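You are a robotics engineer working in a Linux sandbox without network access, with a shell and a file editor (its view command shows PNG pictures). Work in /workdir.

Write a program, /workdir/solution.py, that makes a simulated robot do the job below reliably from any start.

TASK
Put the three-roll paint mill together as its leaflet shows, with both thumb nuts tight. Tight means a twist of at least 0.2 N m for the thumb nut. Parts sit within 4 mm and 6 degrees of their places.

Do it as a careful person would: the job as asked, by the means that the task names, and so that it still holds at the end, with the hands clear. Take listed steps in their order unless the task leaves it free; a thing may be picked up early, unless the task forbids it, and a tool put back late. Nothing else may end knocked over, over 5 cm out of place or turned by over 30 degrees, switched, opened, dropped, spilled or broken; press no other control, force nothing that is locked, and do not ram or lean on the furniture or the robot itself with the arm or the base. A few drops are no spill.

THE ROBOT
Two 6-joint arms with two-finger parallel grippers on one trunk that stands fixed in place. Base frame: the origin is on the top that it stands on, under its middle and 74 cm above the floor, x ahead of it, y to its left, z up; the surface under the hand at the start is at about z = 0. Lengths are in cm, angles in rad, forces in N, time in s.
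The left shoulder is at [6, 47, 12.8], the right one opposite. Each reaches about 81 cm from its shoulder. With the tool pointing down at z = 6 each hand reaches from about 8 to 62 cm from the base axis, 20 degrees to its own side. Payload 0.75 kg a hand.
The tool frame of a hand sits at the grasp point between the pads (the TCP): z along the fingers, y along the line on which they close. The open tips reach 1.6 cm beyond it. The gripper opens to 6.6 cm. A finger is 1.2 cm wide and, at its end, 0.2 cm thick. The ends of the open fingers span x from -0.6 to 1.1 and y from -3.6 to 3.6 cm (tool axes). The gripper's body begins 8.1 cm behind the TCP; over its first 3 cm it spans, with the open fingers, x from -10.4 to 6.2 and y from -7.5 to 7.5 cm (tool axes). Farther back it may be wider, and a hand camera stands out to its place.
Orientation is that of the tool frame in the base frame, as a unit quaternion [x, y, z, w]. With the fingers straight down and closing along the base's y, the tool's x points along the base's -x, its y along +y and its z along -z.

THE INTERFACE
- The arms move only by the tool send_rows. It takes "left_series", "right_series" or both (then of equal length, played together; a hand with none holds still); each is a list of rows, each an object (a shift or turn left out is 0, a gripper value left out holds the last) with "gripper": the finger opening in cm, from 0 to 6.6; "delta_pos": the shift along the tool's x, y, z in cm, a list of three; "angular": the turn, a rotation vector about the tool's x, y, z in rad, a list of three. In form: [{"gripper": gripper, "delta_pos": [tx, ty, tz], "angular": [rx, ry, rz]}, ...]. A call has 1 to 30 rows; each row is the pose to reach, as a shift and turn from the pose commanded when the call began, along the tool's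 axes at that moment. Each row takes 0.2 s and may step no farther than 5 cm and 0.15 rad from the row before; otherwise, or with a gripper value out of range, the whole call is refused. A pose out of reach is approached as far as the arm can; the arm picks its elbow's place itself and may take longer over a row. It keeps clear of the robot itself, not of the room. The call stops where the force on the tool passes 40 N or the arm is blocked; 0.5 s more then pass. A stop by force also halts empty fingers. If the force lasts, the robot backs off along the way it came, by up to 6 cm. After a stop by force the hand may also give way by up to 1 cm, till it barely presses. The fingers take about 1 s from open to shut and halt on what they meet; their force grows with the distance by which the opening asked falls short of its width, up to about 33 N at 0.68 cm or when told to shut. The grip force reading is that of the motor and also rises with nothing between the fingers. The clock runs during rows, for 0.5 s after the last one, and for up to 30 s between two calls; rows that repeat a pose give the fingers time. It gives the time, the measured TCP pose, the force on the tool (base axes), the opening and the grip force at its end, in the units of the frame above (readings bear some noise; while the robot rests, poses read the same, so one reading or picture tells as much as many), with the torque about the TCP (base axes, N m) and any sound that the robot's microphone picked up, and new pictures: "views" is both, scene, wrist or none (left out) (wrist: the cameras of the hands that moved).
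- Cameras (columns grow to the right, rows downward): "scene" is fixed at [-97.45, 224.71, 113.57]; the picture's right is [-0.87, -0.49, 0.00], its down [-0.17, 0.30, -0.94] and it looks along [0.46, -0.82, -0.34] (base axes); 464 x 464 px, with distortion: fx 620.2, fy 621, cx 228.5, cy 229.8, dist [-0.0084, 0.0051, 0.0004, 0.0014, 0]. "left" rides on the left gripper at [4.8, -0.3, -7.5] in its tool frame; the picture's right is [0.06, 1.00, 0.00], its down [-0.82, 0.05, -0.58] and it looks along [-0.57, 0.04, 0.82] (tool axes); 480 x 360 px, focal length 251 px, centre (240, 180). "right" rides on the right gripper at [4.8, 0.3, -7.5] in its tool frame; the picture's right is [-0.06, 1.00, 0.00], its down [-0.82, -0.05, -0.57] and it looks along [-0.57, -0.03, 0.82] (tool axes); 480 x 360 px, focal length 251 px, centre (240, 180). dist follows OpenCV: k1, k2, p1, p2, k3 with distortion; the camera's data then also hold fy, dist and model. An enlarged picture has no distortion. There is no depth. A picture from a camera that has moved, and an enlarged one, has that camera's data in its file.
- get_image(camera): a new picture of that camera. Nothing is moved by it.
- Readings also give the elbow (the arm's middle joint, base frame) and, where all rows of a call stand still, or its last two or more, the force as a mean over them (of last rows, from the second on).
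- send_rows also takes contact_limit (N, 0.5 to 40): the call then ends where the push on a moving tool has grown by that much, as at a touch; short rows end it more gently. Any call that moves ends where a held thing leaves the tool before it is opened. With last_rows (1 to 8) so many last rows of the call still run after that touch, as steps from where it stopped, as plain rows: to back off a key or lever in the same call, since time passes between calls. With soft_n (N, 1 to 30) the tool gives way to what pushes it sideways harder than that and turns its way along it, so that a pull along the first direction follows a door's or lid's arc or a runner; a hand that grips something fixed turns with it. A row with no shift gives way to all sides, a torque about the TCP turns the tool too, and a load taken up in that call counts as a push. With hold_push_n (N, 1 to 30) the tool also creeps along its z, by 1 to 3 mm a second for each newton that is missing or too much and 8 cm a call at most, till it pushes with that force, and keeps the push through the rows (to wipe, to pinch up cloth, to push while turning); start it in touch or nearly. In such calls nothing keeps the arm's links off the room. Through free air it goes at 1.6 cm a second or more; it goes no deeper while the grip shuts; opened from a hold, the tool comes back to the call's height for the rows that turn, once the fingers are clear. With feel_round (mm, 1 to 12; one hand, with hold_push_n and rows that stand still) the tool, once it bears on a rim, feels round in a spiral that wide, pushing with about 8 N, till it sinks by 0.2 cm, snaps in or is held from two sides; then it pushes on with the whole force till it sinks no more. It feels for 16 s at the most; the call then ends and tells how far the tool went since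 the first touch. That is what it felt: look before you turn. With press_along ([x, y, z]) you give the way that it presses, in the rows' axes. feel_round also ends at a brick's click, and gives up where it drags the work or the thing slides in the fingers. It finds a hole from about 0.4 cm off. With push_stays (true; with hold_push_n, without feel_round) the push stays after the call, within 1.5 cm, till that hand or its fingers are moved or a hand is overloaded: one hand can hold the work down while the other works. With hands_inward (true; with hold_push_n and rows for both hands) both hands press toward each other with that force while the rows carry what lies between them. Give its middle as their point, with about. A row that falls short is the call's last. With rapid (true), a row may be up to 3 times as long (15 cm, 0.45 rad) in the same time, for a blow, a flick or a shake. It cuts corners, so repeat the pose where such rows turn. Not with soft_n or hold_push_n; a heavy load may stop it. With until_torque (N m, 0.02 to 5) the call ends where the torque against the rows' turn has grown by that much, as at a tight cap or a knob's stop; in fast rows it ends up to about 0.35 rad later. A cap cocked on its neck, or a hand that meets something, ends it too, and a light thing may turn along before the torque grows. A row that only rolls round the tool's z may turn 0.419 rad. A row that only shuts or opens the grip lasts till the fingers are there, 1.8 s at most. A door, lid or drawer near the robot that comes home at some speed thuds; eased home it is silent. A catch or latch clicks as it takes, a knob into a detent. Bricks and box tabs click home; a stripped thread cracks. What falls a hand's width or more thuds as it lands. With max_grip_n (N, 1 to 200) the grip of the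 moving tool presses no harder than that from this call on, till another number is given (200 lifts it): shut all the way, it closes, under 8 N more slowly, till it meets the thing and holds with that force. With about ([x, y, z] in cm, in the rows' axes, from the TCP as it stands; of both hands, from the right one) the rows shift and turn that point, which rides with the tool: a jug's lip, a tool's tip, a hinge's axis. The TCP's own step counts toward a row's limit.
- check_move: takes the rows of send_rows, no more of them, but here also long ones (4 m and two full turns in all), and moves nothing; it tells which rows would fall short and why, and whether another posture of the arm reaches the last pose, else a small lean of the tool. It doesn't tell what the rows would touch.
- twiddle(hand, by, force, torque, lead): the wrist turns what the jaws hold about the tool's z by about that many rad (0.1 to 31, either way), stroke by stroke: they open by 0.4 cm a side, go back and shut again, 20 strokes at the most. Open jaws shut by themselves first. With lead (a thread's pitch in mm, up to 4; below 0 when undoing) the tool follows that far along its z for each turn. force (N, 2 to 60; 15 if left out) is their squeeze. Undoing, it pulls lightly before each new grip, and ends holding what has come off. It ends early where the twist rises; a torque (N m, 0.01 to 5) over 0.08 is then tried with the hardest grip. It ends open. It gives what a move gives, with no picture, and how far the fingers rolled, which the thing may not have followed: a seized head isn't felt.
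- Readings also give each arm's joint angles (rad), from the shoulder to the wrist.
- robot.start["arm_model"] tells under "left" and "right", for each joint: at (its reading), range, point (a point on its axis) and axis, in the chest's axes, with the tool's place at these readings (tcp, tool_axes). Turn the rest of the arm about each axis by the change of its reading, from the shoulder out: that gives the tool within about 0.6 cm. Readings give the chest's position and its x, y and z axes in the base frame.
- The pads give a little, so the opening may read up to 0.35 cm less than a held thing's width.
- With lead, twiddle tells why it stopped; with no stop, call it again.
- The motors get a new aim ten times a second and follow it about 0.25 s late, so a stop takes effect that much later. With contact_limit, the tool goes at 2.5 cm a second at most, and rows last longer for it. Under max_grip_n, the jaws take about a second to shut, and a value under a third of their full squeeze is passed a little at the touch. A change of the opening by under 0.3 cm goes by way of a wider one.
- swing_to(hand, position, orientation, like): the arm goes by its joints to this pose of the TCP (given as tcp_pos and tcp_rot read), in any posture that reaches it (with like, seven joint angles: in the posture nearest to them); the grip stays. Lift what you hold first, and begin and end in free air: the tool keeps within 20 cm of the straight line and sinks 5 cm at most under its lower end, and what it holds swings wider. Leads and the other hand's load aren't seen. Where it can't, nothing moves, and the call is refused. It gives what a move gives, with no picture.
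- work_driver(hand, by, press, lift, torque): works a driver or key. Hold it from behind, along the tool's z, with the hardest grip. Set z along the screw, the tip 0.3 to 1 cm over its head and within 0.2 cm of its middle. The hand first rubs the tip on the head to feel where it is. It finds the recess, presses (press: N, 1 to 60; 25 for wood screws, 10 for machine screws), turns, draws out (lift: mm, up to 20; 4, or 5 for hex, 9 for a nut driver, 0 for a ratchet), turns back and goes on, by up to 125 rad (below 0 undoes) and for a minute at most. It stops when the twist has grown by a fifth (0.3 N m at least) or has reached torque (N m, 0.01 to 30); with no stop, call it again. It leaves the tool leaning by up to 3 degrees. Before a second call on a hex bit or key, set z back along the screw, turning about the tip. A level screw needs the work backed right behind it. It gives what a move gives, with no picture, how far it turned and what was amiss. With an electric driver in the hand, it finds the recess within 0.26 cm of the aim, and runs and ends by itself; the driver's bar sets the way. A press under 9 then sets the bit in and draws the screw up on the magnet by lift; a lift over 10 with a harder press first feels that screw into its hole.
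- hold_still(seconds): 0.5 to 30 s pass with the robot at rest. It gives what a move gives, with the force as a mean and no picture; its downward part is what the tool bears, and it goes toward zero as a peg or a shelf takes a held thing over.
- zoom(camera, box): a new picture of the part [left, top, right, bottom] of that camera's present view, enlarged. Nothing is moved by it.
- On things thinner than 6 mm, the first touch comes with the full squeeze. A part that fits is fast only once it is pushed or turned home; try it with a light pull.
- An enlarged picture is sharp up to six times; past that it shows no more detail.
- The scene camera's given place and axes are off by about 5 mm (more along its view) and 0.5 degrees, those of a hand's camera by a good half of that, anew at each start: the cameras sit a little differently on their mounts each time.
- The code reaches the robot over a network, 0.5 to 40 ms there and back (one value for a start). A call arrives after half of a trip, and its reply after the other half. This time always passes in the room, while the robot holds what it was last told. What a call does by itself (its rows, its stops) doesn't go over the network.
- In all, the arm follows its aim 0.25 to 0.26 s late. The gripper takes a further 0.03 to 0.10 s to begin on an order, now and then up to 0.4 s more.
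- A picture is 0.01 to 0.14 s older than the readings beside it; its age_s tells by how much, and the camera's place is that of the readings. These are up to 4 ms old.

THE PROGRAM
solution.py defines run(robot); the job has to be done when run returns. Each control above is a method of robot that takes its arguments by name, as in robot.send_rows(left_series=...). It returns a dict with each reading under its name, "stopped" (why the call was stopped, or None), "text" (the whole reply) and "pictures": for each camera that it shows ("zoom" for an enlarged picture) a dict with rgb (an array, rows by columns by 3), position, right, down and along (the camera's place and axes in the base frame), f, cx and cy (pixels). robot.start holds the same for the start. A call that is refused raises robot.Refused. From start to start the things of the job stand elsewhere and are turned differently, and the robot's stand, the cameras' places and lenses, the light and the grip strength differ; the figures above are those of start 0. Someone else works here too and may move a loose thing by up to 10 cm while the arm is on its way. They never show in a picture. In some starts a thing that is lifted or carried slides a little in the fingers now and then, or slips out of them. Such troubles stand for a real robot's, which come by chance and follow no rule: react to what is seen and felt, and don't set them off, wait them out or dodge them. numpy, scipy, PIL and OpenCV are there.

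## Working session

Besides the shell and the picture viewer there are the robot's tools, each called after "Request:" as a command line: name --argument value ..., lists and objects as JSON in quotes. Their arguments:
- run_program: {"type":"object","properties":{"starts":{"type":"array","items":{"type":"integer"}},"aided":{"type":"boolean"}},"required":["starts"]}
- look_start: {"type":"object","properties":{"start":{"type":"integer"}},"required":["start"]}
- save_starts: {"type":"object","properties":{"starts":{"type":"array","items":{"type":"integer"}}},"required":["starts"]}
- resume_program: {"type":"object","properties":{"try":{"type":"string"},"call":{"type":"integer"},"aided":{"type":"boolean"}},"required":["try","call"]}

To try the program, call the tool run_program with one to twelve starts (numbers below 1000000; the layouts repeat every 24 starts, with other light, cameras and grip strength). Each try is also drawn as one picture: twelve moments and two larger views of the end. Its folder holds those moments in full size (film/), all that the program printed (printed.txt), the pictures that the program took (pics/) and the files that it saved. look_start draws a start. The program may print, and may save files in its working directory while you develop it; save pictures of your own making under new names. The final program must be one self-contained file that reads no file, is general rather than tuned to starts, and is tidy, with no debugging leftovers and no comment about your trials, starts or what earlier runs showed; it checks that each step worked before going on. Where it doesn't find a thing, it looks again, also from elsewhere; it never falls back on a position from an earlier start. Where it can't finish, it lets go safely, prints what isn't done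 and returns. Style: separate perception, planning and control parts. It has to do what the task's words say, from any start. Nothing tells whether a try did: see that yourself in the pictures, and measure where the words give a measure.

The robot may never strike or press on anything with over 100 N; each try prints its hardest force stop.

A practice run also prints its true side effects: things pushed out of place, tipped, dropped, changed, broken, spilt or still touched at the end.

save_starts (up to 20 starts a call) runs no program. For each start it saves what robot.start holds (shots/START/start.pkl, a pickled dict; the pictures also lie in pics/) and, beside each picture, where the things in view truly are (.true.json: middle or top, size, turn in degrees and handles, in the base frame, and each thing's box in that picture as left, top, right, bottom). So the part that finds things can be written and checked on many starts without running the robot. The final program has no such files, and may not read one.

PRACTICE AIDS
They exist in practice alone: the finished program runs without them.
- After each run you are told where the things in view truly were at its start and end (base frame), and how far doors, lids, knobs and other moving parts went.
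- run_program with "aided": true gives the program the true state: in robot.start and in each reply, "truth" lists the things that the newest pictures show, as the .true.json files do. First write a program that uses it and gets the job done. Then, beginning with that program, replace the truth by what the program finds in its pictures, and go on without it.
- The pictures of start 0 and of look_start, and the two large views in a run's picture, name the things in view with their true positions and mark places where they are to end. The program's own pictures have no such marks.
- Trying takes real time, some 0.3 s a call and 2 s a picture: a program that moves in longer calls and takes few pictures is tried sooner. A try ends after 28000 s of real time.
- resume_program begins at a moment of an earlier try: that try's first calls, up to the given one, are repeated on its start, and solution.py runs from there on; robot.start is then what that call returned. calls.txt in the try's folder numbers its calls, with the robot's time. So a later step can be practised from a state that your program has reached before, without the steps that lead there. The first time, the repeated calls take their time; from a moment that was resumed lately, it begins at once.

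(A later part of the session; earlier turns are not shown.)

```bash
cd /workdir; cat src/a_head.py src/b_solids.py src/c_models.py src/c_parts.py
```

```text
"""Assemble the three-roll paint mill with a two-armed robot.

Lengths are in cm and angles in rad.  Poses are 4 x 4 matrices.

  Geometry    poses and small helpers
  Models      the shapes of the mill, its parts and the fingers
  Perception  edge fits of these shapes to the pictures of the hand cameras
  Planning    arm kinematics, collision checks and the choice of grasps
  Control     arm motion, picking and placing, and the leaflet's steps
"""
import functools
import itertools

import cv2
import numpy as np
from scipy import ndimage
from scipy.spatial import ConvexHull
from scipy.spatial.distance import cdist
from scipy.spatial.transform import Rotation

# ======================================================================================
# Geometry
# ======================================================================================

X, Y, Z = np.eye(3)
DEG = np.pi / 180


def unit(v):
    v = np.asarray(v, float)
    return v / (np.linalg.norm(v, axis=-1, keepdims=True) + 1e-12)


def skew(v):
    return np.array([[0, -v[2], v[1]], [v[2], 0, -v[0]], [-v[1], v[0], 0.0]])


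def rot(vector):
    """The rotation matrix of a rotation vector."""
    angle = np.sqrt(np.dot(vector, vector))
    if angle < 1e-9:
        return np.eye(3)
    k = skew(np.asarray(vector) / angle)
    return np.eye(3) + np.sin(angle) * k + (1 - np.cos(angle)) * k @ k


def rotvec(matrix):
    """The rotation vector of a rotation matrix."""
    v = 0.5 * np.array([matrix[2, 1] - matrix[1, 2], matrix[0, 2] - matrix[2, 0], matrix[1, 0] - matrix[0, 1]])
    sine, cosine = np.sqrt(v @ v), 0.5 * (matrix[0, 0] + matrix[1, 1] + matrix[2, 2] - 1)
    if cosine < -0.99:
        return Rotation.from_matrix(matrix).as_rotvec()
    return v * (np.arctan2(sine, cosine) / sine) if sine > 1e-9 else v


def pose(position=(0, 0, 0), rotation=None):
    out = np.eye(4)
    out[:3, 3] = position
    if rotation is not None:
        out[:3, :3] = rotation
    return out


def inv(p):
    return pose(-p[:3, :3].T @ p[:3, 3], p[:3, :3].T)


def apply(p, points):
    return np.asarray(points, float) @ p[:3, :3].T + p[:3, 3]


def shifted(p, shift):
    """The pose moved along the outer axes."""
    return pose(p[:3, 3] + shift, p[:3, :3])


def to_pose(step):
    """The pose of a six-vector (shift, rotation vector)."""
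    return pose(step[:3], rot(step[3:]))


def to_step(p):
    return np.concatenate([p[:3, 3], rotvec(p[:3, :3])])


def between(a, b, share):
    """The pose that lies this share of the way from a to b."""
    return a @ to_pose(share * to_step(inv(a) @ b))


def gap(a, b):
    """Distance and angle between two poses."""
    step = to_step(inv(a) @ b)
    return np.linalg.norm(step[:3]), np.linalg.norm(step[3:])


def adjoint(p):
    """Carries a small step in the axes of p over to the outer axes."""
    r = p[:3, :3]
    return np.block([[r, skew(p[:3, 3]) @ r], [np.zeros((3, 3)), r]])


def spread(shift, turn_deg):
    """Covariance of a small step, from one or three deviations each of shift and turn."""
    return np.diag(np.concatenate([np.ones(3) * shift, np.ones(3) * np.asarray(turn_deg) * DEG]) ** 2)


def carry(covariance, p):
    """A covariance given in the axes of p, in the outer axes."""
    a = adjoint(p)
    return a @ covariance @ a.T


def wrap(angle, period=2 * np.pi):
    return (angle + period / 2) % period - period / 2


def heading(p):
    return np.arctan2(p[1, 0], p[0, 0])


# ======================================================================================
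# Models
# ======================================================================================

TABLE, BLUE, BRASS, SHEET, GRANITE, BLACK, WOOD, PAPER, STEEL, HOLE = range(10)
EDGE_STEP = 0.1


class Polyhedron:
    """The convex hull of some corners.  trust is the weight of its edges in a fit."""

    def __init__(self, corners, material, trust=1.0):
        self.corners, self.material, self.trust = np.array(corners, float), material, trust
        planes = []
        for plane in ConvexHull(self.corners).equations:
            if not any(np.allclose(plane, other, atol=1e-6) for other in planes):
                planes.append(plane)
        self.planes = np.array(planes)
        on_plane = np.abs(self.corners @ self.planes[:, :3].T + self.planes[:, 3]) < 1e-6
        self.edges = [(self.corners[i], self.corners[j])
                      for i, j in itertools.combinations(range(len(self.corners)), 2)
                      if (on_plane[i] & on_plane[j]).sum() >= 2]

    def outline(self):
        return [line_points(a, b) for a, b in self.edges]


class Cylinder:
    """A cylinder along one of the three axes, from lo to hi, through the point `at`."""

    def __init__(self, axis, lo, hi, radius, material, at=(0, 0, 0), trust=1.0):
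        self.axis, self.radius, self.material, self.trust = np.eye(3)[axis], radius, material, trust
        self.base = np.array(at, float)
        self.base[axis], self.length = min(lo, hi), abs(hi - lo)
        self.across = np.eye(3)[[(axis + 1) % 3, (axis + 2) % 3]]
        self.corners = np.vstack([p for p, _ in self.outline(16)])
        outward = unit(self.corners[:16] - self.base)
        normals = np.vstack([outward, -self.axis, self.axis])
        self.planes = np.column_stack([normals, -(normals @ self.base) - np.r_[[radius] * 16, 0, self.length]])

    def outline(self, count=None):
        count = count or max(12, int(2 * np.pi * self.radius / EDGE_STEP))
        a = np.arange(count) * 2 * np.pi / count
        out = np.column_stack([np.cos(a), np.sin(a)]) @ self.across
        return [(self.base + end * self.axis + self.radius * out, np.cross(self.axis, out))
                for end in (0, self.length)]

    def contour(self, eye):
        """The two lines along which an eye at that place sees the side end."""
        out = eye - self.base
        out = out - (out @ self.axis) * self.axis
        cosine = self.radius / (np.linalg.norm(out) + 1e-9)
        if cosine >= 1 or self.length < 2 * EDGE_STEP:
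            return []
        out = unit(out)
        side = np.sqrt(1 - cosine ** 2) * np.cross(self.axis, out)
        feet = [self.base + self.radius * (cosine * out + sign * side) for sign in (-1, 1)]
        return [line_points(foot, foot + self.length * self.axis) for foot in feet]


def line_points(a, b):
    """Points along a line and its direction at each."""
    count = max(1, int(np.linalg.norm(b - a) / EDGE_STEP))
    return a + np.outer((np.arange(count) + 0.5) / count, b - a), np.tile(unit(b - a), (count, 1))


def box(xs, ys, zs, material, trust=1.0):
    return Polyhedron(list(itertools.product(xs, ys, zs)), material, trust)


def prism(axis, lo, hi, outline, material, trust=1.0):
    """A convex outline, given in the two other coordinates, drawn out along an axis."""
    return Polyhedron([np.insert(np.array(p, float), axis, end) for p in outline for end in (lo, hi)],
                      material, trust)


class Shape:
    """A rigid thing made of convex solids: it gives its edges and can be hit by rays."""

    def __init__(self, solids):
        self.solids = solids
        self.corners = np.vstack([s.corners for s in solids])
        self.centre, self.half = (self.corners.max(0) + self.corners.min(0)) / 2, np.ptp(self.corners, axis=0) / 2
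        self.radius = np.linalg.norm(self.corners - self.centre, axis=1).max()
        self.fixed_edges = self._gather([(s, s.outline()) for s in solids if s.trust > 0])
        self.planes = np.vstack([s.planes for s in solids])
        self.first_planes = np.cumsum([0] + [len(s.planes) for s in solids[:-1]])

    @staticmethod
    def _gather(lines_of_solids):
        rows = [np.column_stack([p, t, np.full(len(p), s.trust)]) for s, lines in lines_of_solids for p, t in lines]
        return np.vstack(rows) if rows else np.zeros((0, 7))

    def edges(self, eye):
        """Rows of point, direction and trust for all edges and contours, hidden ones too."""
        contours = [(s, s.contour(eye)) for s in self.solids if isinstance(s, Cylinder) and s.trust > 0]
        return np.vstack([self.fixed_edges, self._gather(contours)])

    def wire(self, spacing):
        """Points along all edges, and along the sides of cylinders, about so far apart."""
        lines = [p for s in self.solids for p, _ in s.outline()]
        lines += [line_points(s.corners[k], s.corners[k + 16])[0]
                  for s in self.solids if isinstance(s, Cylinder) for k in range(0, 16, 2)]
        points = np.vstack([self.corners] + lines)
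        return points[np.unique(np.round(points / spacing), axis=0, return_index=True)[1]]

    def distance(self, points, far):
        """How far each point is from the shape at least (below 0 inside); exact only under `far`."""
        distance = (np.abs(points - self.centre) - self.half).max(1)
        near = np.flatnonzero(distance < far)
        if len(near):
            beyond = self.planes[:, :3] @ points[near].T + self.planes[:, 3:]
            distance[near] = np.maximum(distance[near], np.maximum.reduceat(beyond, self.first_planes).min(0))
        return distance

    def cast(self, eye, rays):
        """For each ray the length (in ray lengths) to the first hit, its material and its normal."""
        depth, material, normal = np.full(len(rays), np.inf), np.full(len(rays), TABLE), np.zeros((len(rays), 3))
        for solid in self.solids:
            hit = _hit_cylinder if isinstance(solid, Cylinder) else _hit_polyhedron
            index, length, facing = hit(solid, eye, rays)
            nearer = length < depth[index]
            index = index[nearer]
            depth[index], material[index], normal[index] = length[nearer], solid.material, facing[nearer]
        return depth, material, normal


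def _hit_polyhedron(solid, eye, rays):
    normals = solid.planes[:, :3]
    inside = -(normals @ eye + solid.planes[:, 3])
    front = inside < 0
    if not front.any() or front.all():
        return np.zeros(0, int), np.zeros(0), np.zeros((0, 3))
    nearness = (normals / np.where(np.abs(inside) < 1e-9, 1e-9, inside)[:, None]) @ rays.T
    enter = nearness[front].min(0)
    index = np.flatnonzero(enter > np.maximum(nearness[~front].max(0), 1e-9))
    return index, 1 / enter[index], normals[front][nearness[front][:, index].argmin(0)]


def _hit_cylinder(solid, eye, rays):
    start, flat = solid.across @ (eye - solid.base), rays @ solid.across.T
    a, b = (flat ** 2).sum(1) + 1e-12, flat @ start
    room = b * b - a * (start @ start - solid.radius ** 2)
    index = np.flatnonzero(room > 0)
    a, b, root = a[index], b[index], np.sqrt(room[index])
    along, height = rays[index] @ solid.axis + 1e-12, (eye - solid.base) @ solid.axis
    caps = np.array([-height / along, (solid.length - height) / along])
    side, cap = (-b - root) / a, caps.min(0)
    enter = np.maximum(side, cap)
    hit = (enter > 0) & (enter < np.minimum((-b + root) / a, caps.max(0)))
    outward = (start + enter[:, None] * flat[index]) @ solid.across / solid.radius
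    facing = np.where((side > cap)[:, None], outward, -np.sign(along)[:, None] * solid.axis)
    return index[hit], enter[hit], facing[hit]


# The mill's own axes: the origin is on the bench under the middle slot, x runs from the front
# (chute) to the rear (drive shaft), y to the side away from the crank, z up.
PITCH, SLOT, CHEEK_IN, CHEEK_OUT, CHEEK_TOP, ROLL_HEIGHT = 4.1, 0.645, 4.85, 6.41, 9.62, 7.16
STUD_X, PIN_X, COMB_Y, COMB_TOP = -2.05, 2.265, 5.63, 10.38
DRIVE = np.array([8.0, -8.87, 7.19])
CHUTE_PIN, CHUTE_SLOPE = np.array([-7.035, 0, 5.87]), 29 * DEG


def frame_shape():
    solids = [box((-11.55, 9.86), (-8.49, 8.49), (0, 1), BLUE),
              box((-10.67, -10.24), (-3.1, 3.1), (1, 3.3), BLUE, 0.5),
              Cylinder(1, -3.1, 3.1, 0.22, BLUE, (-10.455, 0, 3.35), 0.5),
              Cylinder(1, -CHEEK_IN, CHEEK_IN, 0.69, STEEL, DRIVE),
              Cylinder(1, -CHEEK_OUT, -6.76, 0.69, STEEL, DRIVE, 0),
              Cylinder(1, -6.76, -7.66, 1.27, BRASS, DRIVE, 0.2),
              Cylinder(1, -7.66, DRIVE[1], 0.89, STEEL, DRIVE),
              box(DRIVE[0] + np.array([-0.48, 0.48]), (DRIVE[1], -11.03), DRIVE[2] + np.array([-0.48, 0.48]), STEEL)]
    stations = [-8.51, -7.48, -6.59, -5.81] + [x + side for x in (-PITCH, 0, PITCH) for side in (-SLOT, SLOT)]
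    stations += [5.77, 9.42]
    heights = [7.08, 5.47, 7.08] + [CHEEK_TOP, 6.56] * 3 + [CHEEK_TOP, 8.52]
    for side in (-1, 1):
        solids += [box(xs, (side * CHEEK_IN, side * CHEEK_OUT), (1, top), BLUE)
                   for xs, top in zip(itertools.pairwise(stations), heights)]
        solids += [Cylinder(2, CHEEK_TOP, 11.17, 0.4, STEEL, (STUD_X, side * COMB_Y, 0))]
        solids += [Cylinder(2, 1, 1.45, 0.485, STEEL, (x, side * 7.55, 0), 0.3) for x in (-10.08, 8.8)]
    return Shape(solids)


def roll_shape(left_gear, right_gear):
    """A roll along y.  A gear is (radius, material) or None."""
    solids = [Cylinder(1, -4.5, 4.5, 2.0, GRANITE), Cylinder(1, -4.6, 4.6, 1.89, STEEL)]
    for side, gear in ((1, left_gear), (-1, right_gear)):
        solids.append(Cylinder(1, side * 4.6, side * (7.7 if gear else 6.6), 0.6, STEEL))
        if gear:
            solids.append(Cylinder(1, side * 6.74, side * 7.53, *gear, trust=0.4))
    return Shape(solids)


def comb_shape():
    return Shape([box((-5.6, 5.6), (-0.8, 0.8), (1.84, 2.6), BLUE),
                  Cylinder(2, 2.6, 3.66, 0.3, STEEL, (PIN_X, 0, 0)),
                  Cylinder(2, 2.6, 2.61, 0.48, HOLE, (STUD_X, 0, 0))]
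                 + [box((x - 0.555, x + 0.555), (-0.795, 0.795), (0, 1.84), BRASS) for x in (-PITCH, 0, PITCH)])


def nut_shape():
    return Shape([Cylinder(2, 0.45, 1.5, 1.25, BRASS), Cylinder(2, 0, 0.45, 0.8, BRASS, trust=0.3),
                  Cylinder(2, 1.5, 1.51, 0.445, HOLE)])


def hopper_shape():
    wall, length, low, high, top = 0.235, 4.35, 1.49, 2.3, 4.0
    solids = []
    for s in (-1, 1):
        solids += [prism(1, wall - length, length - wall,
                         [(s * low, 0), (s * (low - wall), 0), (s * high, top), (s * (high - wall), top)], SHEET),
                   prism(1, s * (length - wall), s * length, [(-low, 0), (low, 0), (-high, top), (high, top)], SHEET),
                   box((-0.89, 0.89), (s * length, s * 6.5), (1.13, 1.39), SHEET),
                   Cylinder(2, 1.39, 1.4, 0.4, HOLE, (0, s * COMB_Y, 0))]
    return Shape(solids)


def chute_shape():
    """The origin is on the axis of the pins."""
    solids = [box((-7.0, 0.8), (-4.5, 4.5), (-0.42, -0.11), SHEET)]
    for s in (-1, 1):
        solids += [box((-7.0, 0.39), (s * 4.22, s * 4.5), (-0.11, 1.39), SHEET), Cylinder(1, s * 4.5, s * 6.6, 0.4, STEEL)]
    return Shape(solids)


def crank_shape():
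    """The origin is in the hub's inner face; y points toward the mill and the arm hangs down."""
    return Shape([Cylinder(1, -2.0, 0, 1.1, BLUE), box((-0.6, 0.6), (-0.88, -0.21), (-4.97, -0.9), BLUE),
                  Cylinder(1, -4.7, -0.88, 0.77, WOOD, (0, 0, -4.43), 0.4),
                  box((-0.56, 0.56), (-2.01, 0.01), (-0.56, 0.56), HOLE, 0.5)])


def post_shape():
    """The wooden post on which the crank waits, in the crank's axes."""
    return Shape([box((-0.89, 0.89), (0.02, 1.38), (-6.48, 1.5), WOOD), box((-2, 2), (-1.2, 2), (-7.25, -6.48), WOOD)])


FRAME, POST = frame_shape(), post_shape()

# The hand, in the tool's axes.  A finger is given by its sections: z, x from and to, and y from
# and to, measured outward from the pad.
FULL_OPENING, FINGERTIP, FINGER_MIDDLE = 6.6, 1.6, 0.4
FINGER_SECTIONS = [(FINGERTIP, 0.0, 0.98, -0.03, 0.12), (-2.0, -1.6, 1.58, 0.46, 2.07), (-3.3, -2.2, 2.3, 0.6, 2.8),
                   (-4.7, -2.8, 2.8, 0.75, 3.0), (-7.3, -2.4, 2.2, 0.9, 3.0)]
HAND_BODY = Shape([box((-2.4, 3.3), (-7.6, 7.6), (-10, -7.2), BLACK), box((3.3, 6.2), (-1.3, 1.3), (-9.6, -7.3), BLACK),
                   box((-10.5, -3), (-2.8, 2.8), (-14.2, -9.2), BLACK), box((-3.2, 3), (-3, 3), (-20, -10), BLACK)])


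@functools.lru_cache(None)
def finger_shape(opening):
    solids = []
    for side in (-1, 1):
        rings = [[(x, side * (opening / 2 + y), z) for x in (x0, x1) for y in (y0, y1)]
                 for z, x0, x1, y0, y1 in FINGER_SECTIONS]
        solids += [Polyhedron(a + b, BLACK, trust=float(a is rings[0])) for a, b in itertools.pairwise(rings)]
    return Shape(solids)


@functools.lru_cache(None)
def hand_points(opening):
    """Points on the fingers and the gripper's body, for collision checks."""
    fingers = finger_shape(opening)
    fine, coarse = fingers.wire(0.45), fingers.wire(1.2)
    return np.vstack([fine[fine[:, 2] > -2], coarse[coarse[:, 2] <= -2], HAND_BODY.wire(2.0)])
DOWN = np.diag([-1.0, 1.0, -1.0])


class Grip:
    """A way to hold a part: the tool's pose in the part's axes, the width held, and a cost."""

    def __init__(self, point, closing, approach, depth, width, lean=0.0, cost=0.0):
        """The fingertips reach `depth` past the point, and lean about the line on which they close."""
        axes = np.column_stack([np.cross(closing, approach), closing, approach]) @ rot(Y * lean)
        self.tool = pose(point, axes) @ pose((-FINGER_MIDDLE, 0, depth - FINGERTIP))
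        self.width, self.cost = width, cost + abs(lean)


class Kind:
    """A kind of part.

    seats     its places in the mill, in the order of the leaflet
    turns     the turns that leave it as it is
    grips     the ways to hold it
    way_in    from where it is pushed to its seat, in the mill's axes
    fall      how far above its seat it may be let go
    """

    def __init__(self, name, shape, seats, turns, grips, way_in, fall=0.0):
        self.name, self.shape, self.seats, self.turns, self.grips = name, shape, seats, turns, grips
        self.way_in, self.fall, self.points = np.array(way_in, float), fall, shape.wire(0.8)


def turns_about(axis, degrees):
    return [pose(rotation=rot(axis * angle * DEG)) for angle in degrees]


def roll_kind(name, left_gear, right_gear, slot, balance):
    grips = [Grip(Y * balance, turn[:3, 0] * side, -turn[:3, 2], 0.7, 4.0, lean * DEG, 1.5 * abs(turn[0, 2]))
             for turn in turns_about(Y, (0, -15, 15, -30, 30)) for side in (-1, 1)
             for lean in (0, -15, 15, -28, 28, -38, 38)]
    return Kind(name, roll_shape(left_gear, right_gear), [pose((slot * PITCH, 0, ROLL_HEIGHT))],
                turns_about(Y, (0, -15, 15, -30, 30)), grips, (0, 0, 5.8), 1.9)


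TWO_GEAR_ROLL = roll_kind("two-gear roll", (2.72, BLACK), (1.46, BRASS), 0, 0.4)
BRASS_GEAR_ROLL = roll_kind("brass-gear roll", None, (2.72, BRASS), 1, -0.7)
BLACK_GEAR_ROLL = roll_kind("black-gear roll", (1.46, BLACK), None, -1, 0.3)
COMB = Kind("bearing comb", comb_shape(), [pose((0, y, COMB_TOP - 2.6)) for y in (COMB_Y, -COMB_Y)], [pose()],
            [Grip((2.1, 0, 2.25), Y * side, -Z, 0.38, 1.6, lean * DEG, 0.5 * (side < 0))
             for side in (-1, 1) for lean in (0, -15, 15, -30, 30)], (0, 0, 2.6), 0.3)
NUT = Kind("thumb nut", nut_shape(), [pose((STUD_X, y, COMB_TOP)) for y in (COMB_Y, -COMB_Y)],
           turns_about(Z, range(0, 360, 30)),
           [Grip((0, 0, 1.0), turn[:3, 1], -Z, 0.7, 2.56) for turn in turns_about(Z, range(0, 360, 30))], (0, 0, 1.6))
HOPPER = Kind("hopper", hopper_shape(), [pose((PIN_X, 0, COMB_TOP - 1.14))], turns_about(Z, (0, 180)),
              [Grip((0, side * 1.5, 3.9), X * side, -Z, 0.8, 4.6, lean * DEG)
               for side in (-1, 1) for lean in (0, -15, 15, -30, 30)], (0, 0, 2.0))
CHUTE = Kind("apron chute", chute_shape(), [pose(CHUTE_PIN, rot(-Y * CHUTE_SLOPE))], [pose()],
             [Grip((-3.8, wall * 4.36, 0.7), Y * side, -Z, 0.5, 0.28, lean * DEG)
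              for wall in (-1, 1) for side in (-1, 1) for lean in (0, -15, 15, -30, 30)], (0, 0, 3.3))
CRANK = Kind("crank", crank_shape(), [pose(DRIVE)], [pose()],
             [Grip((0, -1.0, 0), X * side, -Z, 0.6, 2.2, lean * DEG, 0.5 * (side < 0))
              for side in (-1, 1) for lean in (0, -15, 15)], (0, -2.9, 0))
LEAFLET_ORDER = [TWO_GEAR_ROLL, BRASS_GEAR_ROLL, BLACK_GEAR_ROLL, COMB, NUT, HOPPER, CHUTE, CRANK]

# What else the arms must keep off: the robot's own mast and arm bases, and the walls of the room's
# corner, which are given in the mill's axes.
TRUNK = Shape([Cylinder(2, 0, 8.5, 4.7, BLACK),
               Polyhedron([(x + dx, y, z) for x, z in ((0, 8), (-16, 60)) for dx in (-2.5, 2.5) for y in (-2.5, 2.5)],
                          BLACK)])
ARM_BASE = Shape([Cylinder(2, -12.8, -11.8, 10.5, BLACK), Cylinder(2, -11.8, 4, 6.8, BLACK),
                  box((-19, 0), (-5.5, 5.5), (-12.8, -4.5), BLACK)])
WALLS = Shape([box((-200, 200), (-100, -60.5), (0, 200), TABLE), box((43, 100), (-200, 200), (0, 200), TABLE)])
LEAFLET_SLOPE, LEAFLET_HEIGHT = 0.5, 27.0


def leaflet_shape(foot, ys):
    """A board that leans back from its foot at x = foot, with its prop."""
    top = foot + LEAFLET_SLOPE * LEAFLET_HEIGHT
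    return Shape([prism(1, *ys, [(foot, 0), (top, LEAFLET_HEIGHT), (foot + 20, 0)], TABLE, 0)])
```

```bash
cd /workdir; cat src/d_vision.py src/da_search.py
```

```text
# ======================================================================================
# Perception: fitting shapes to pictures
# ======================================================================================

# What each material looks like: its blueness (B - R) / (B + R), and its log brightness
# against the table's (nan where it varies too much to tell).
BLUENESS = np.array([0, 0.55, -0.65, 0.05, 0, 0, -0.42, 0, 0, np.nan])
BRIGHTNESS = np.array([0, -0.9, np.nan, -0.5, np.nan, -1.7, -0.6, np.nan, np.nan, np.nan])
SHADING = 0.45


class View:
    """One picture of a hand camera, white-balanced, with its lens.  `fingers` is their shape and
    pose in the camera: what they cover is left out."""

    def __init__(self, picture, gains=(1, 1, 1), fingers=None):
        self.f, self.centre = picture["f"], np.array([picture["cx"] - 0.5, picture["cy"] - 0.5])
        self.raw = picture["rgb"].astype(np.float32) * np.array(gains, np.float32)
        self.rgb = cv2.GaussianBlur(self.raw, (0, 0), 0.7)
        self.up = np.array([picture[axis][2] for axis in ("right", "down", "along")])
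        self.clear = np.ones(self.rgb.shape[:2], np.uint8)
        for solid in fingers[0].solids if fingers else ():
            outline = cv2.convexHull(self.project(apply(fingers[1], solid.corners)).round().astype(np.int32))
            cv2.fillConvexPoly(self.clear, outline, 0)
        self.clear = cv2.erode(self.clear, np.ones((3, 3)), iterations=2 + int(self.f / 250), borderValue=0)

    def project(self, points):
        return self.centre + self.f * points[..., :2] / np.maximum(points[..., 2:], 1e-3)

    def rays(self, pixels):
        return np.concatenate([(pixels - self.centre) / self.f, np.ones(pixels.shape[:-1] + (1,))], -1)

    def grid(self, stride):
        rows, columns = self.clear.shape
        return np.stack(np.meshgrid(np.arange(0, columns, stride), np.arange(0, rows, stride)), -1)

    def holds(self, pixels):
        index = np.clip(pixels + 0.5, 0, np.array(self.clear.shape[::-1]) - 1).astype(int)
        return self.clear[index[..., 1], index[..., 0]] > 0


def read_at(image, pixels):
    """Bilinear values of an image at a 2-D array of pixels."""
    return cv2.remap(image, pixels.astype(np.float32), None, cv2.INTER_LINEAR, borderMode=cv2.BORDER_REPLICATE)


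def looks(rgb):
    """Blueness and log brightness, along the last axis."""
    red, blue = rgb[..., 0], rgb[..., 2]
    return np.stack([(blue - red) / (blue + red + 20), np.log((red + rgb[..., 1] + blue) / 3 + 8)], -1)


def cast_scene(scene, rays):
    """First hits of camera rays in a scene, which is a list of (shape, pose in the camera)."""
    depth, material, normal = np.full(len(rays), np.inf), np.full(len(rays), TABLE), np.zeros((len(rays), 3))
    directions = unit(rays)
    for shape, place in scene:
        centre = apply(place, shape.centre)
        along = directions @ centre
        index = np.flatnonzero(centre @ centre - np.maximum(along, 0) ** 2 < shape.radius ** 2)
        if len(index):
            d, m, n = shape.cast(inv(place)[:3, 3], rays[index] @ place[:3, :3])
            nearer = d < depth[index]
            index = index[nearer]
            depth[index], material[index], normal[index] = d[nearer], m[nearer], n[nearer] @ place[:3, :3].T
    return depth, material, normal


class Edges:
    """The edges of a shape that a view should show, and the materials on their two sides."""

    def __init__(self, shape, place, view, others=(), spacing=4.0):
        rows = shape.edges(inv(place)[:3, 3])
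        seen = apply(place, rows[:, :3])
        pixels = view.project(seen)
        along = view.project(seen + EDGE_STEP * rows[:, 3:6] @ place[:3, :3].T) - pixels
        length = np.linalg.norm(along, axis=1)
        usable = (seen[:, 2] > 2) & view.holds(pixels)
        turn = np.floor(np.cumsum(np.where(usable, np.minimum(length / spacing, 1), 0)))
        index = np.flatnonzero(usable & (np.diff(turn, prepend=0) > 0))
        along = unit(along[index])
        pixels, normals, depth = pixels[index], np.column_stack([-along[:, 1], along[:, 0]]), seen[index, 2]

        rays = view.rays(np.stack([pixels - 0.6 * normals, pixels + 0.6 * normals])).reshape(-1, 3)
        d, m, n = (a.reshape(2, len(index), *a.shape[1:]) for a in cast_scene([(shape, place), *others], rays))
        d = np.minimum(d, 1e3)
        slack = 0.1 + 2.0 * np.sqrt(depth / view.f)
        own = np.abs(d - depth) < slack
        in_sight = own.any(0) & (d.min(0) > depth - slack)
        crease = (n[0] * n[1]).sum(1) < 0.8
        step = np.abs(d[0] - d[1]) > slack + 0.1
        keep = in_sight & ((m[0] != m[1]) | crease | step) & (m != GRANITE).any(0)
        self.view, self.index = view, index[keep]
        self.points, self.normals, self.trust = rows[self.index, :3], normals[keep], rows[self.index, 6]
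        self.pixels, m, n = pixels[keep], m[:, keep], n[:, keep]

        # The changes of tint, light and roughness that are due from one side to the other.
        shade = BRIGHTNESS[m] + SHADING * (n @ view.up - 1) * (m != TABLE)
        self.tint_due, self.light_due = (np.nan_to_num(a[1] - a[0])[:, None] for a in (BLUENESS[m], shade))
        self.rough_due = ((m[1] == GRANITE) * 1.0 - (m[0] == GRANITE))[:, None]
        self.own_tint, self.open_side = BLUENESS[m][:, :, None], np.isin(m, (TABLE, HOLE))[:, :, None]
        self.taps = np.arange(-3, 4) if self.rough_due.any() else np.array([-3, 0, 3])
        self.tap_step = np.where(self.rough_due[:, 0] != 0, np.maximum(0.15 * view.f / depth[keep], 1.2), 0.5)

    def __len__(self):
        return len(self.points)

    def sample(self, pixels):
        """Mean colour and its scatter along each edge's direction (axis 0), at some pixels for each."""
        along = self.tap_step[:, None, None] * self.normals[:, None, ::-1] * [1, -1]
        colours = np.stack([read_at(self.view.rgb, pixels + k * along) for k in self.taps])
        return np.dstack([colours.mean(0), 3 * colours[..., 1].std(0) * np.abs(self.rough_due)])

    def likeness(self, before, after):
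        """How well the samples on the two sides of a line suit each edge, from 0 to 1."""
        tint, light = np.moveaxis(looks(np.stack([before, after])), -1, 0)
        rough = np.stack([side[..., 3] / (3 * side[..., 1] + 25) + 0.02 for side in (before, after)])
        astray = np.where(self.open_side, 0, np.maximum(np.abs(tint - self.own_tint) - 0.12, 0))
        tint, light = tint[1] - tint[0], light[1] - light[0]
        tinted = np.abs(self.tint_due) > 0.3
        by_tint = np.where(tinted, 2.2 * tint / np.where(tinted, self.tint_due, 1) - 0.2,
                           self.open_side.any(0) * (np.abs(tint) - 0.1) / 0.15)
        by_light = np.clip((np.abs(light) - 0.02) / 0.16, 0, 1) * np.where(
            light * np.sign(self.light_due) > 0, 1, np.clip(1.3 - 2 * np.abs(self.light_due), 0, 1))
        by_rough = 1.3 - 2 * (rough[0] / rough[1]) ** self.rough_due
        smooth_outside = np.clip(1.7 - 12 * np.where(self.rough_due > 0, rough[0], rough[1]), 0, 1)
        other_cue = np.where(tinted, 0, np.maximum(by_light * smooth_outside, by_rough))
        return np.clip(np.maximum(by_tint, other_cue), 0, 1) * np.exp(-(astray ** 2).sum(0) / 0.3 ** 2)

    def search(self, reach, count=4):
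        """The best few places along each edge's normal where the picture has such an edge."""
        steps = np.arange(-reach - 2, reach + 3)
        line = self.pixels[:, None] + steps[:, None] * self.normals[:, None]
        samples = self.sample(line)
        slope = np.linalg.norm(samples[:, 2:] - samples[:, :-2], axis=2)
        left, middle, right = slope[:, :-2], slope[:, 1:-1], slope[:, 2:]
        peak = (middle > left) & (middle >= right) & self.view.holds(line[:, 2:-2])
        quality = peak * self.likeness(samples[:, :-4], samples[:, 4:])
        quality *= 0.5 + 0.5 * middle / ((middle * (quality > 0.2)).max(1, keepdims=True) + 1e-6).clip(middle)
        offset = steps[2:-2] + 0.5 * (left - right) / np.minimum(left - 2 * middle + right, -1e-6)
        best = np.argsort(-quality, axis=1)[:, :count]
        self.quality = np.take_along_axis(quality, best, 1)
        self.offsets = np.where(self.quality > 0, np.take_along_axis(offset, best, 1), 0)

    def slide(self, reach, stride=2):
        """The best shift of all edges together, within reach pixels, and the mean likeness there."""
        steps = np.arange(-reach, reach + 1, stride)
        shifts = np.stack(np.meshgrid(steps, steps), -1).reshape(-1, 2)
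        middle, half = self.pixels[:, None] + shifts, stride * self.normals[:, None]
        likeness = self.likeness(self.sample(middle - half), self.sample(middle + half))
        score = self.trust @ (likeness * self.view.holds(middle)) / self.trust.sum()
        return shifts[score.argmax()], score.max()

    def jacobian(self, place):
        """How far each edge moves along its normal for a small step of the shape."""
        seen = apply(place, self.points)
        pull = np.column_stack([self.normals, -(self.normals * seen[:, :2]).sum(1) / seen[:, 2]])
        pull = (pull * self.view.f / seen[:, 2:]) @ place[:3, :3]
        return np.hstack([pull, np.cross(self.points, pull)])


class Fit:
    """A shape's pose in the camera, its covariance, and the share of its edges that were found."""

    def __init__(self, place, covariance, score=0.0, count=0):
        self.place, self.covariance, self.score, self.count = place, covariance, score, count


EDGE_NOISE = 2.0


def fit_shape(shape, guess, covariance, views, others=(), start=None, reaches=(10, 5, 3)):
    """Pull a shape's edges onto those of the views.  guess and covariance are the prior."""
    place, prior = (guess if start is None else start), np.linalg.inv(covariance)
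    result = Fit(place, covariance)
    for reach in reaches:
        edges = [e for e in (Edges(shape, place, view, others) for view in views) if len(e)]
        if sum(map(len, edges)) < 8:
            return Fit(place, covariance)
        for e in edges:
            e.search(reach)
        jacobian = np.vstack([e.jacobian(place) for e in edges])
        offsets, quality = np.vstack([e.offsets for e in edges]), np.vstack([e.quality for e in edges])
        trust = np.concatenate([e.trust for e in edges])
        pull, step = prior @ to_step(inv(place) @ guess), np.zeros(6)
        for width in np.geomspace(0.6 * reach, max(0.6, 0.15 * reach), 8):
            vote = quality * np.exp(-0.5 * ((offsets - (jacobian @ step)[:, None]) / width) ** 2)
            total = vote.sum(1)
            weight = trust * total / (total + 0.15) / EDGE_NOISE ** 2
            aim = (vote * offsets).sum(1) / (total + 1e-9)
            information = prior + jacobian.T @ (weight[:, None] * jacobian)
            step = np.linalg.solve(information, pull + jacobian.T @ (weight * aim))
        found = (np.minimum(2 * quality, 1) * np.exp(-0.5 * ((offsets - (jacobian @ step)[:, None]) / 1.2) ** 4)).max(1)
        place = place @ to_pose(step)
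        result = Fit(place, np.linalg.inv(information), found @ trust / trust.sum(), trust.sum())
    return result


def seek_shape(shape, guess, covariance, views, others=(), turns=(pose(),)):
    """fit_shape for a guess that may be far off: first slide the edges over the first view."""
    view, centre = views[0], apply(guess, shape.centre)
    doubt = carry(covariance, pose(-shape.centre))
    reach = 2.5 * view.f / np.linalg.norm(centre) * np.sqrt(np.linalg.eigvalsh(doubt[:3, :3]).max())
    if reach < 5 and len(turns) == 1:
        return fit_shape(shape, guess, covariance, views, others, reaches=(7, 4, 3))
    starts = []
    for turn in turns:
        place = guess @ pose(shape.centre) @ turn @ pose(-shape.centre)
        edges = Edges(shape, place, view, others if reach < 12 else (), spacing=6.0)
        if len(edges) >= 8:
            shift, score = edges.slide(2 * int(np.clip(reach / 2, 2, 18)))
            before, after = unit(view.rays(view.project(centre) + np.array([(0, 0), shift])))
            starts.append((score, pose(rotation=rot(np.cross(before, after))) @ place))
    fits = [fit_shape(shape, guess, covariance, views, others, start, (8, 5, 3))
            for _, start in sorted(starts, key=lambda start: -start[0])[:2]]
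    return max(fits, key=lambda fit: fit.score, default=Fit(guess, covariance))


def white_balance(pictures):
    """Gains that make the bench grey, from one camera's pictures: it fills most of the pale parts
    of them that lie near the robot."""
    pale = [np.ones((1, 3))]
    for picture in pictures:
        view = View(picture)
        colours = cv2.blur(view.raw, (5, 5))[::4, ::4].reshape(-1, 3)
        ground = meet_level(camera_pose(picture), view.rays(view.grid(4)), 0).reshape(-1, 3)
        pale.append(colours[(colours.min(1) > 90) & (colours.max(1) < 245) & (colours.min(1) > 0.7 * colours.max(1))
                            & (np.abs(ground[:, 0] - 24) < 22) & (np.abs(ground[:, 1]) < 60)])
    pale = np.vstack(pale)
    return np.median(pale.mean(1, keepdims=True) / pale, axis=0)


def camera_pose(picture):
    u, _, vt = np.linalg.svd(np.column_stack([picture["right"], picture["down"], picture["along"]]))
    return pose(picture["position"], u @ vt)


def meet_level(camera, rays, height):
    """Where a camera's rays meet a level plane."""
    rays = rays @ camera[:3, :3].T
    return camera[:3, 3] + rays * (height - camera[2, 3]) / np.minimum(rays[..., 2:], -1e-3)
# ======================================================================================
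# Perception: finding things on the bench
# ======================================================================================

CELL = 0.4


def blur(image, sigma):
    return cv2.GaussianBlur(image, (0, 0), sigma)


def ramp(values, low, high):
    return np.clip((values - low) / (high - low), 0, 1)


def disc(radius):
    return cv2.getStructuringElement(cv2.MORPH_ELLIPSE, (2 * int(radius) + 1,) * 2)


def materials_of(view, pixels_per_cm):
    """For each of the materials up to PAPER, how much each pixel looks like it, from 0 to 1.

    Against the bench, sheet steel is a little bluer, and granite and paper are a little warmer."""
    soft = blur(view.raw, 1.1)
    tint, brightness = looks(soft)[..., 0], soft.mean(2)
    green = (2 * soft[..., 1] - soft[..., 0] - soft[..., 2]) / (soft.sum(2) + soft[..., 1] + 40)
    light, grain = looks(view.raw)[..., 1], max(1.0, pixels_per_cm / 9)
    rough = blur(cv2.medianBlur(np.abs(blur(light, 0.5 * grain) - blur(light, 1.5 * grain)), 5), grain)
    grey, lit, warm = ramp(np.abs(tint), 0.14, 0.09), ramp(brightness, 55, 85), ramp(tint, -0.12, -0.24)
    bench = ramp(np.abs(tint), 0.022, 0.012) * ramp(rough, 0.03, 0.015) * lit
    speckled = grey * lit * ramp(tint, 0.02, 0.005) * ramp(rough, 0.015, 0.035)
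    return [bench, ramp(tint, 0.14, 0.26), warm * ramp(green, 0.01, 0.04),
            grey * ramp(tint, 0.014, 0.028) * ramp(brightness, 25, 45),
            cv2.morphologyEx(speckled, cv2.MORPH_OPEN, disc(0.8 * pixels_per_cm)), grey * ramp(brightness, 105, 70),
            warm * ramp(green, 0.04, 0.01), 1 - bench]


class Sight:
    """The views of a hand's camera from one posture.  Its pose follows the calibration."""

    def __init__(self, hand, reading, calibration, view):
        self.hand, self.reading, self.calibration, self.views = hand, reading, calibration, [view]

    def camera(self, state=None):
        return self.calibration.camera(self.hand, self.reading, state)

    def placed(self, scene):
        """A scene in the camera's axes."""
        inward = inv(self.camera())
        return [(shape, inward @ place) for shape, place in scene]

    def materials(self):
        return materials_of(self.views[0], self.views[0].f / (self.camera()[2, 3] + 2))

    def agreement(self, shape, place, others):
        """How well the materials suit a shape at a pose in the camera, from -1 to 1, and the
        share of the shape that is in view."""
        view = self.views[0]
        corners = view.project(apply(place, shape.corners))
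        pixels = np.stack(np.meshgrid(*np.linspace(corners.min(0), corners.max(0), 40).T), -1)
        rays = view.rays(pixels).reshape(-1, 3)
        depth, material, _ = cast_scene([(shape, place)], rays)
        shown = view.holds(pixels).ravel() & (depth < cast_scene(others, rays)[0] + 0.5)
        parts = [read_at(self.materials[m], pixels).ravel()[shown & (material == m)] for m in range(BLUE, STEEL)]
        weights = np.sqrt([len(part) for part in parts])
        fits = [2 * part.mean() - 1 if len(part) else 0 for part in parts]
        return weights @ fits / (weights.sum() + 1e-9), shown.sum() / max(1, np.isfinite(depth).sum())


class Chart:
    """A part of the bench as several sights show it, seen from straight above.

    Only a thing's true height brings the sights into agreement, so drawings on the leaflet do
    not pass for parts.  What the known `scene` hides or accounts for is left out."""

    def __init__(self, sights, area, scene, cell=CELL):
        self.cells = np.stack(np.meshgrid(*(np.arange(*span, cell) for span in area), indexing="ij"), -1)
        self.sights, self.layers = [], {}
        for sight in sights:
            rays = sight.views[0].rays(sight.views[0].grid(3))
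            depth, material, _ = cast_scene(sight.placed(scene), rays.reshape(-1, 3))
            depth = cv2.erode(np.minimum(depth, 1e3).reshape(rays.shape[:2]).astype(np.float32), disc(1))
            self.sights.append((sight, depth, material.reshape(depth.shape)))

    def level(self, height):
        """For each sight: where it has the cells of a level, how steeply it looks down on them
        (0 where they are out of view), and how far behind them the known scene lies."""
        points = np.dstack([self.cells, np.full(self.cells.shape[:2], height)])
        for sight, depth, known in self.sights:
            view, inward = sight.views[0], inv(sight.camera())
            seen = apply(inward, points)
            pixels = view.project(seen)
            steepness = np.maximum(-unit(seen) @ inward[:3, 2], 0) * view.holds(pixels) * (seen[..., 2] > 5)
            yield sight, known, pixels, steepness, read_at(depth, pixels / 3) - seen[..., 2]

    def layer(self, material, height):
        """The mean share of a material at a level.  It fades where no sight has a say."""
        if (material, height) not in self.layers:
            total, weight = 0, 0.02
            for sight, known, pixels, steepness, behind in self.level(height):
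                due = cv2.dilate((known == material).astype(np.float32), disc(1))
                say = steepness ** 4 * (behind > -0.5)
                total = total + say * read_at(sight.materials[material], pixels) * (1 - read_at(due, pixels / 3))
                weight = weight + say
            self.layers[material, height] = (total / weight).astype(np.float32)
        return self.layers[material, height]

    def peaks(self, stencil, count, least=0.25):
        """The places where the chart is most like a stencil: pairs of likeness and pose."""
        scores = np.zeros((len(stencil.yaws), *self.cells.shape[:2]), np.float32)
        for key, (points, weights) in stencil.groups.items():
            for score, yaw in zip(scores, stencil.yaws):
                index = np.round(points @ rot(Z * yaw)[:2, :2].T / CELL).astype(int)
                reach = np.abs(index).max(0)
                kernel = np.zeros(2 * reach + 1, np.float32)
                np.add.at(kernel, tuple((index + reach).T), weights)
                score += cv2.filter2D(self.layer(*key), -1, kernel, borderType=cv2.BORDER_CONSTANT)
        found = []
        while len(found) < count and scores.max() > least:
            k, i, j = np.unravel_index(scores.argmax(), scores.shape)
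            found.append((scores[k, i, j], pose((*self.cells[i, j], 0), rot(Z * stencil.yaws[k])) @ stencil.rest))
            apart = np.linalg.norm(self.cells - self.cells[i, j], axis=2) > stencil.size
            scores[np.abs(wrap(stencil.yaws - stencil.yaws[k])) < 0.9] *= apart
        return found


class Stencil:
    """What a shape at rest shows from above: its materials at their heights, weighted so that a
    perfect match sums to 1, and a margin in which its main material has to end."""

    MARGIN = 1.2

    def __init__(self, shape, rotation=None, lift=0.0, yaws=range(0, 360, 10)):
        self.rest = pose(rotation=rotation) @ pose(-shape.centre)
        self.rest[2, 3] += lift - apply(self.rest, shape.corners)[:, 2].min()
        extent = np.abs(apply(self.rest, shape.corners)).max(0)
        self.yaws, self.size = np.array(yaws) * DEG, max(2.0, 0.7 * extent[:2].max())
        cells = np.stack(np.meshgrid(*(np.arange(-e, e, CELL / 2) for e in extent[:2] + self.MARGIN)), -1)
        eye, inward = Z * 1e4, inv(self.rest)
        rays = (np.dstack([cells, np.zeros(cells.shape[:2])]) - eye).reshape(-1, 3) @ inward[:3, :3].T
        depth, material = (a.reshape(cells.shape[:2]) for a in shape.cast(apply(inward, eye), rays)[:2])
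        step = max(1.0, round(extent[2] / 5))
        height = np.round(eye[2] * (1 - np.minimum(depth, 1)) / step) * step
        roots = np.sqrt([(material == m).sum() * (TABLE < m < STEEL) for m in range(HOLE + 1)])
        distance, nearest = ndimage.distance_transform_edt(material != roots.argmax(), CELL / 2, return_indices=True)
        margin = (material == TABLE) & (distance > 0.3) & (distance < self.MARGIN)
        weights = ((roots > 0) / np.maximum(roots, 1))[material] / roots.sum() - 0.7 * margin / margin.sum()
        keys = np.dstack([np.where(margin, roots.argmax(), material), np.where(margin, height[tuple(nearest)], height)])
        self.groups = {}
        for key in np.unique(keys[weights != 0], axis=0):
            chosen = (keys == key).all(2) & (weights != 0)
            self.groups[int(key[0]), key[1]] = cells[chosen], weights[chosen]


class Clutter:
    """Whatever else stands on the bench: the columns of space that no sight shows to be empty."""

    STEP, TOP = 0.8, 24

    def __init__(self, sights, area, scene):
        chart = Chart(sights, area, scene, self.STEP)
        bare = {sight: cv2.erode(blur(sight.materials[TABLE], 1.0), disc(2)) for sight in sights}
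        columns = [np.ones(chart.cells.shape[:2], bool)]
        for height in np.arange(self.STEP, self.TOP, self.STEP):
            empty, filled = 0, 0
            for sight, _, pixels, steepness, behind in chart.level(height):
                has_say, is_bare = (steepness > 0.4) & (behind > 500), read_at(bare[sight], pixels) > 0.5
                empty, filled = empty + (has_say & is_bare), filled + (has_say & ~is_bare)
            columns.append(columns[-1] & (filled >= 2) & (filled > 4 * empty))
        solid = np.dstack([columns[1], *columns[1:], np.zeros_like(columns[0])])
        solid[0, 0, 0] = True
        self.field = self.STEP * (ndimage.distance_transform_edt(~solid) - ndimage.distance_transform_edt(solid))
        self.corner, half = np.append(chart.cells[0, 0], 0), self.STEP * np.array(solid.shape) / 2
        self.centre, self.radius = self.corner + half, np.linalg.norm(half)

    def distance(self, points, far=None):
        """How far points are from the clutter, or below 0 how deep in it."""
        index = (points - self.corner) / self.STEP
        inner = index.clip(0, np.array(self.field.shape) - 1)
        return ndimage.map_coordinates(self.field, inner.T, order=1) + self.STEP * np.linalg.norm(index - inner, axis=1)


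class Finding:
    """Where a shape seems to be; merit runs from 0 to 1."""

    def __init__(self, merit, place):
        self.merit, self.place = merit, place


def examine(sights, shape, place, doubt, scene, most=3):
    """Fit a shape near a pose in the sights that show it best."""
    ranked = []
    for sight in sights:
        camera, view = sight.camera(), sight.views[0]
        centre = apply(inv(camera) @ place, shape.centre)
        if centre[2] > 5 and view.holds(view.project(apply(inv(camera) @ place, shape.corners))).mean() > 0.3:
            shown = sight.agreement(shape, inv(camera) @ place, sight.placed(scene))[1]
            ranked.append((shown ** 2 * max(0.1, -unit(centre) @ camera[2, :3]) / np.linalg.norm(centre), sight))
    merits, places, weights = [], [], []
    for weight, sight in sorted(ranked, key=lambda entry: -entry[0])[:most]:
        camera, others = sight.camera(), sight.placed(scene)
        fit = seek_shape(shape, inv(camera) @ place, doubt, sight.views, others)
        agreement, shown = sight.agreement(shape, fit.place, others)
        merits.append(fit.score * max(agreement, 0) * min(1, 2 * shown))
        places.append(to_step(inv(place) @ camera @ fit.place))
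        weights.append(weight + 1e-9)
    if not merits:
        return Finding(0.0, place)
    step = np.average(places, 0, np.multiply(weights, np.square(merits) + 1e-6))
    return Finding(np.average(merits, weights=weights), place @ to_pose(step))


def search(sights, area, shape, stencils, doubt, scene, count=6):
    """The best place for a shape in an area of the bench."""
    chart = Chart(sights, area, scene)
    peaks = sorted((peak for stencil in stencils for peak in chart.peaks(stencil, count)), key=lambda peak: -peak[0])
    findings = [examine(sights, shape, place, turned_about_centre(doubt, shape, place), scene)
                for likeness, place in peaks[:2 * count] if likeness > 0.6 * peaks[0][0]]
    return max(findings, key=lambda finding: finding.merit, default=Finding(0.0, None))


def turned_about_centre(doubt, shape, place):
    """A covariance given about a shape's middle and along the bench's axes, in the shape's own axes."""
    return carry(doubt, pose(shape.centre, place[:3, :3].T))
```

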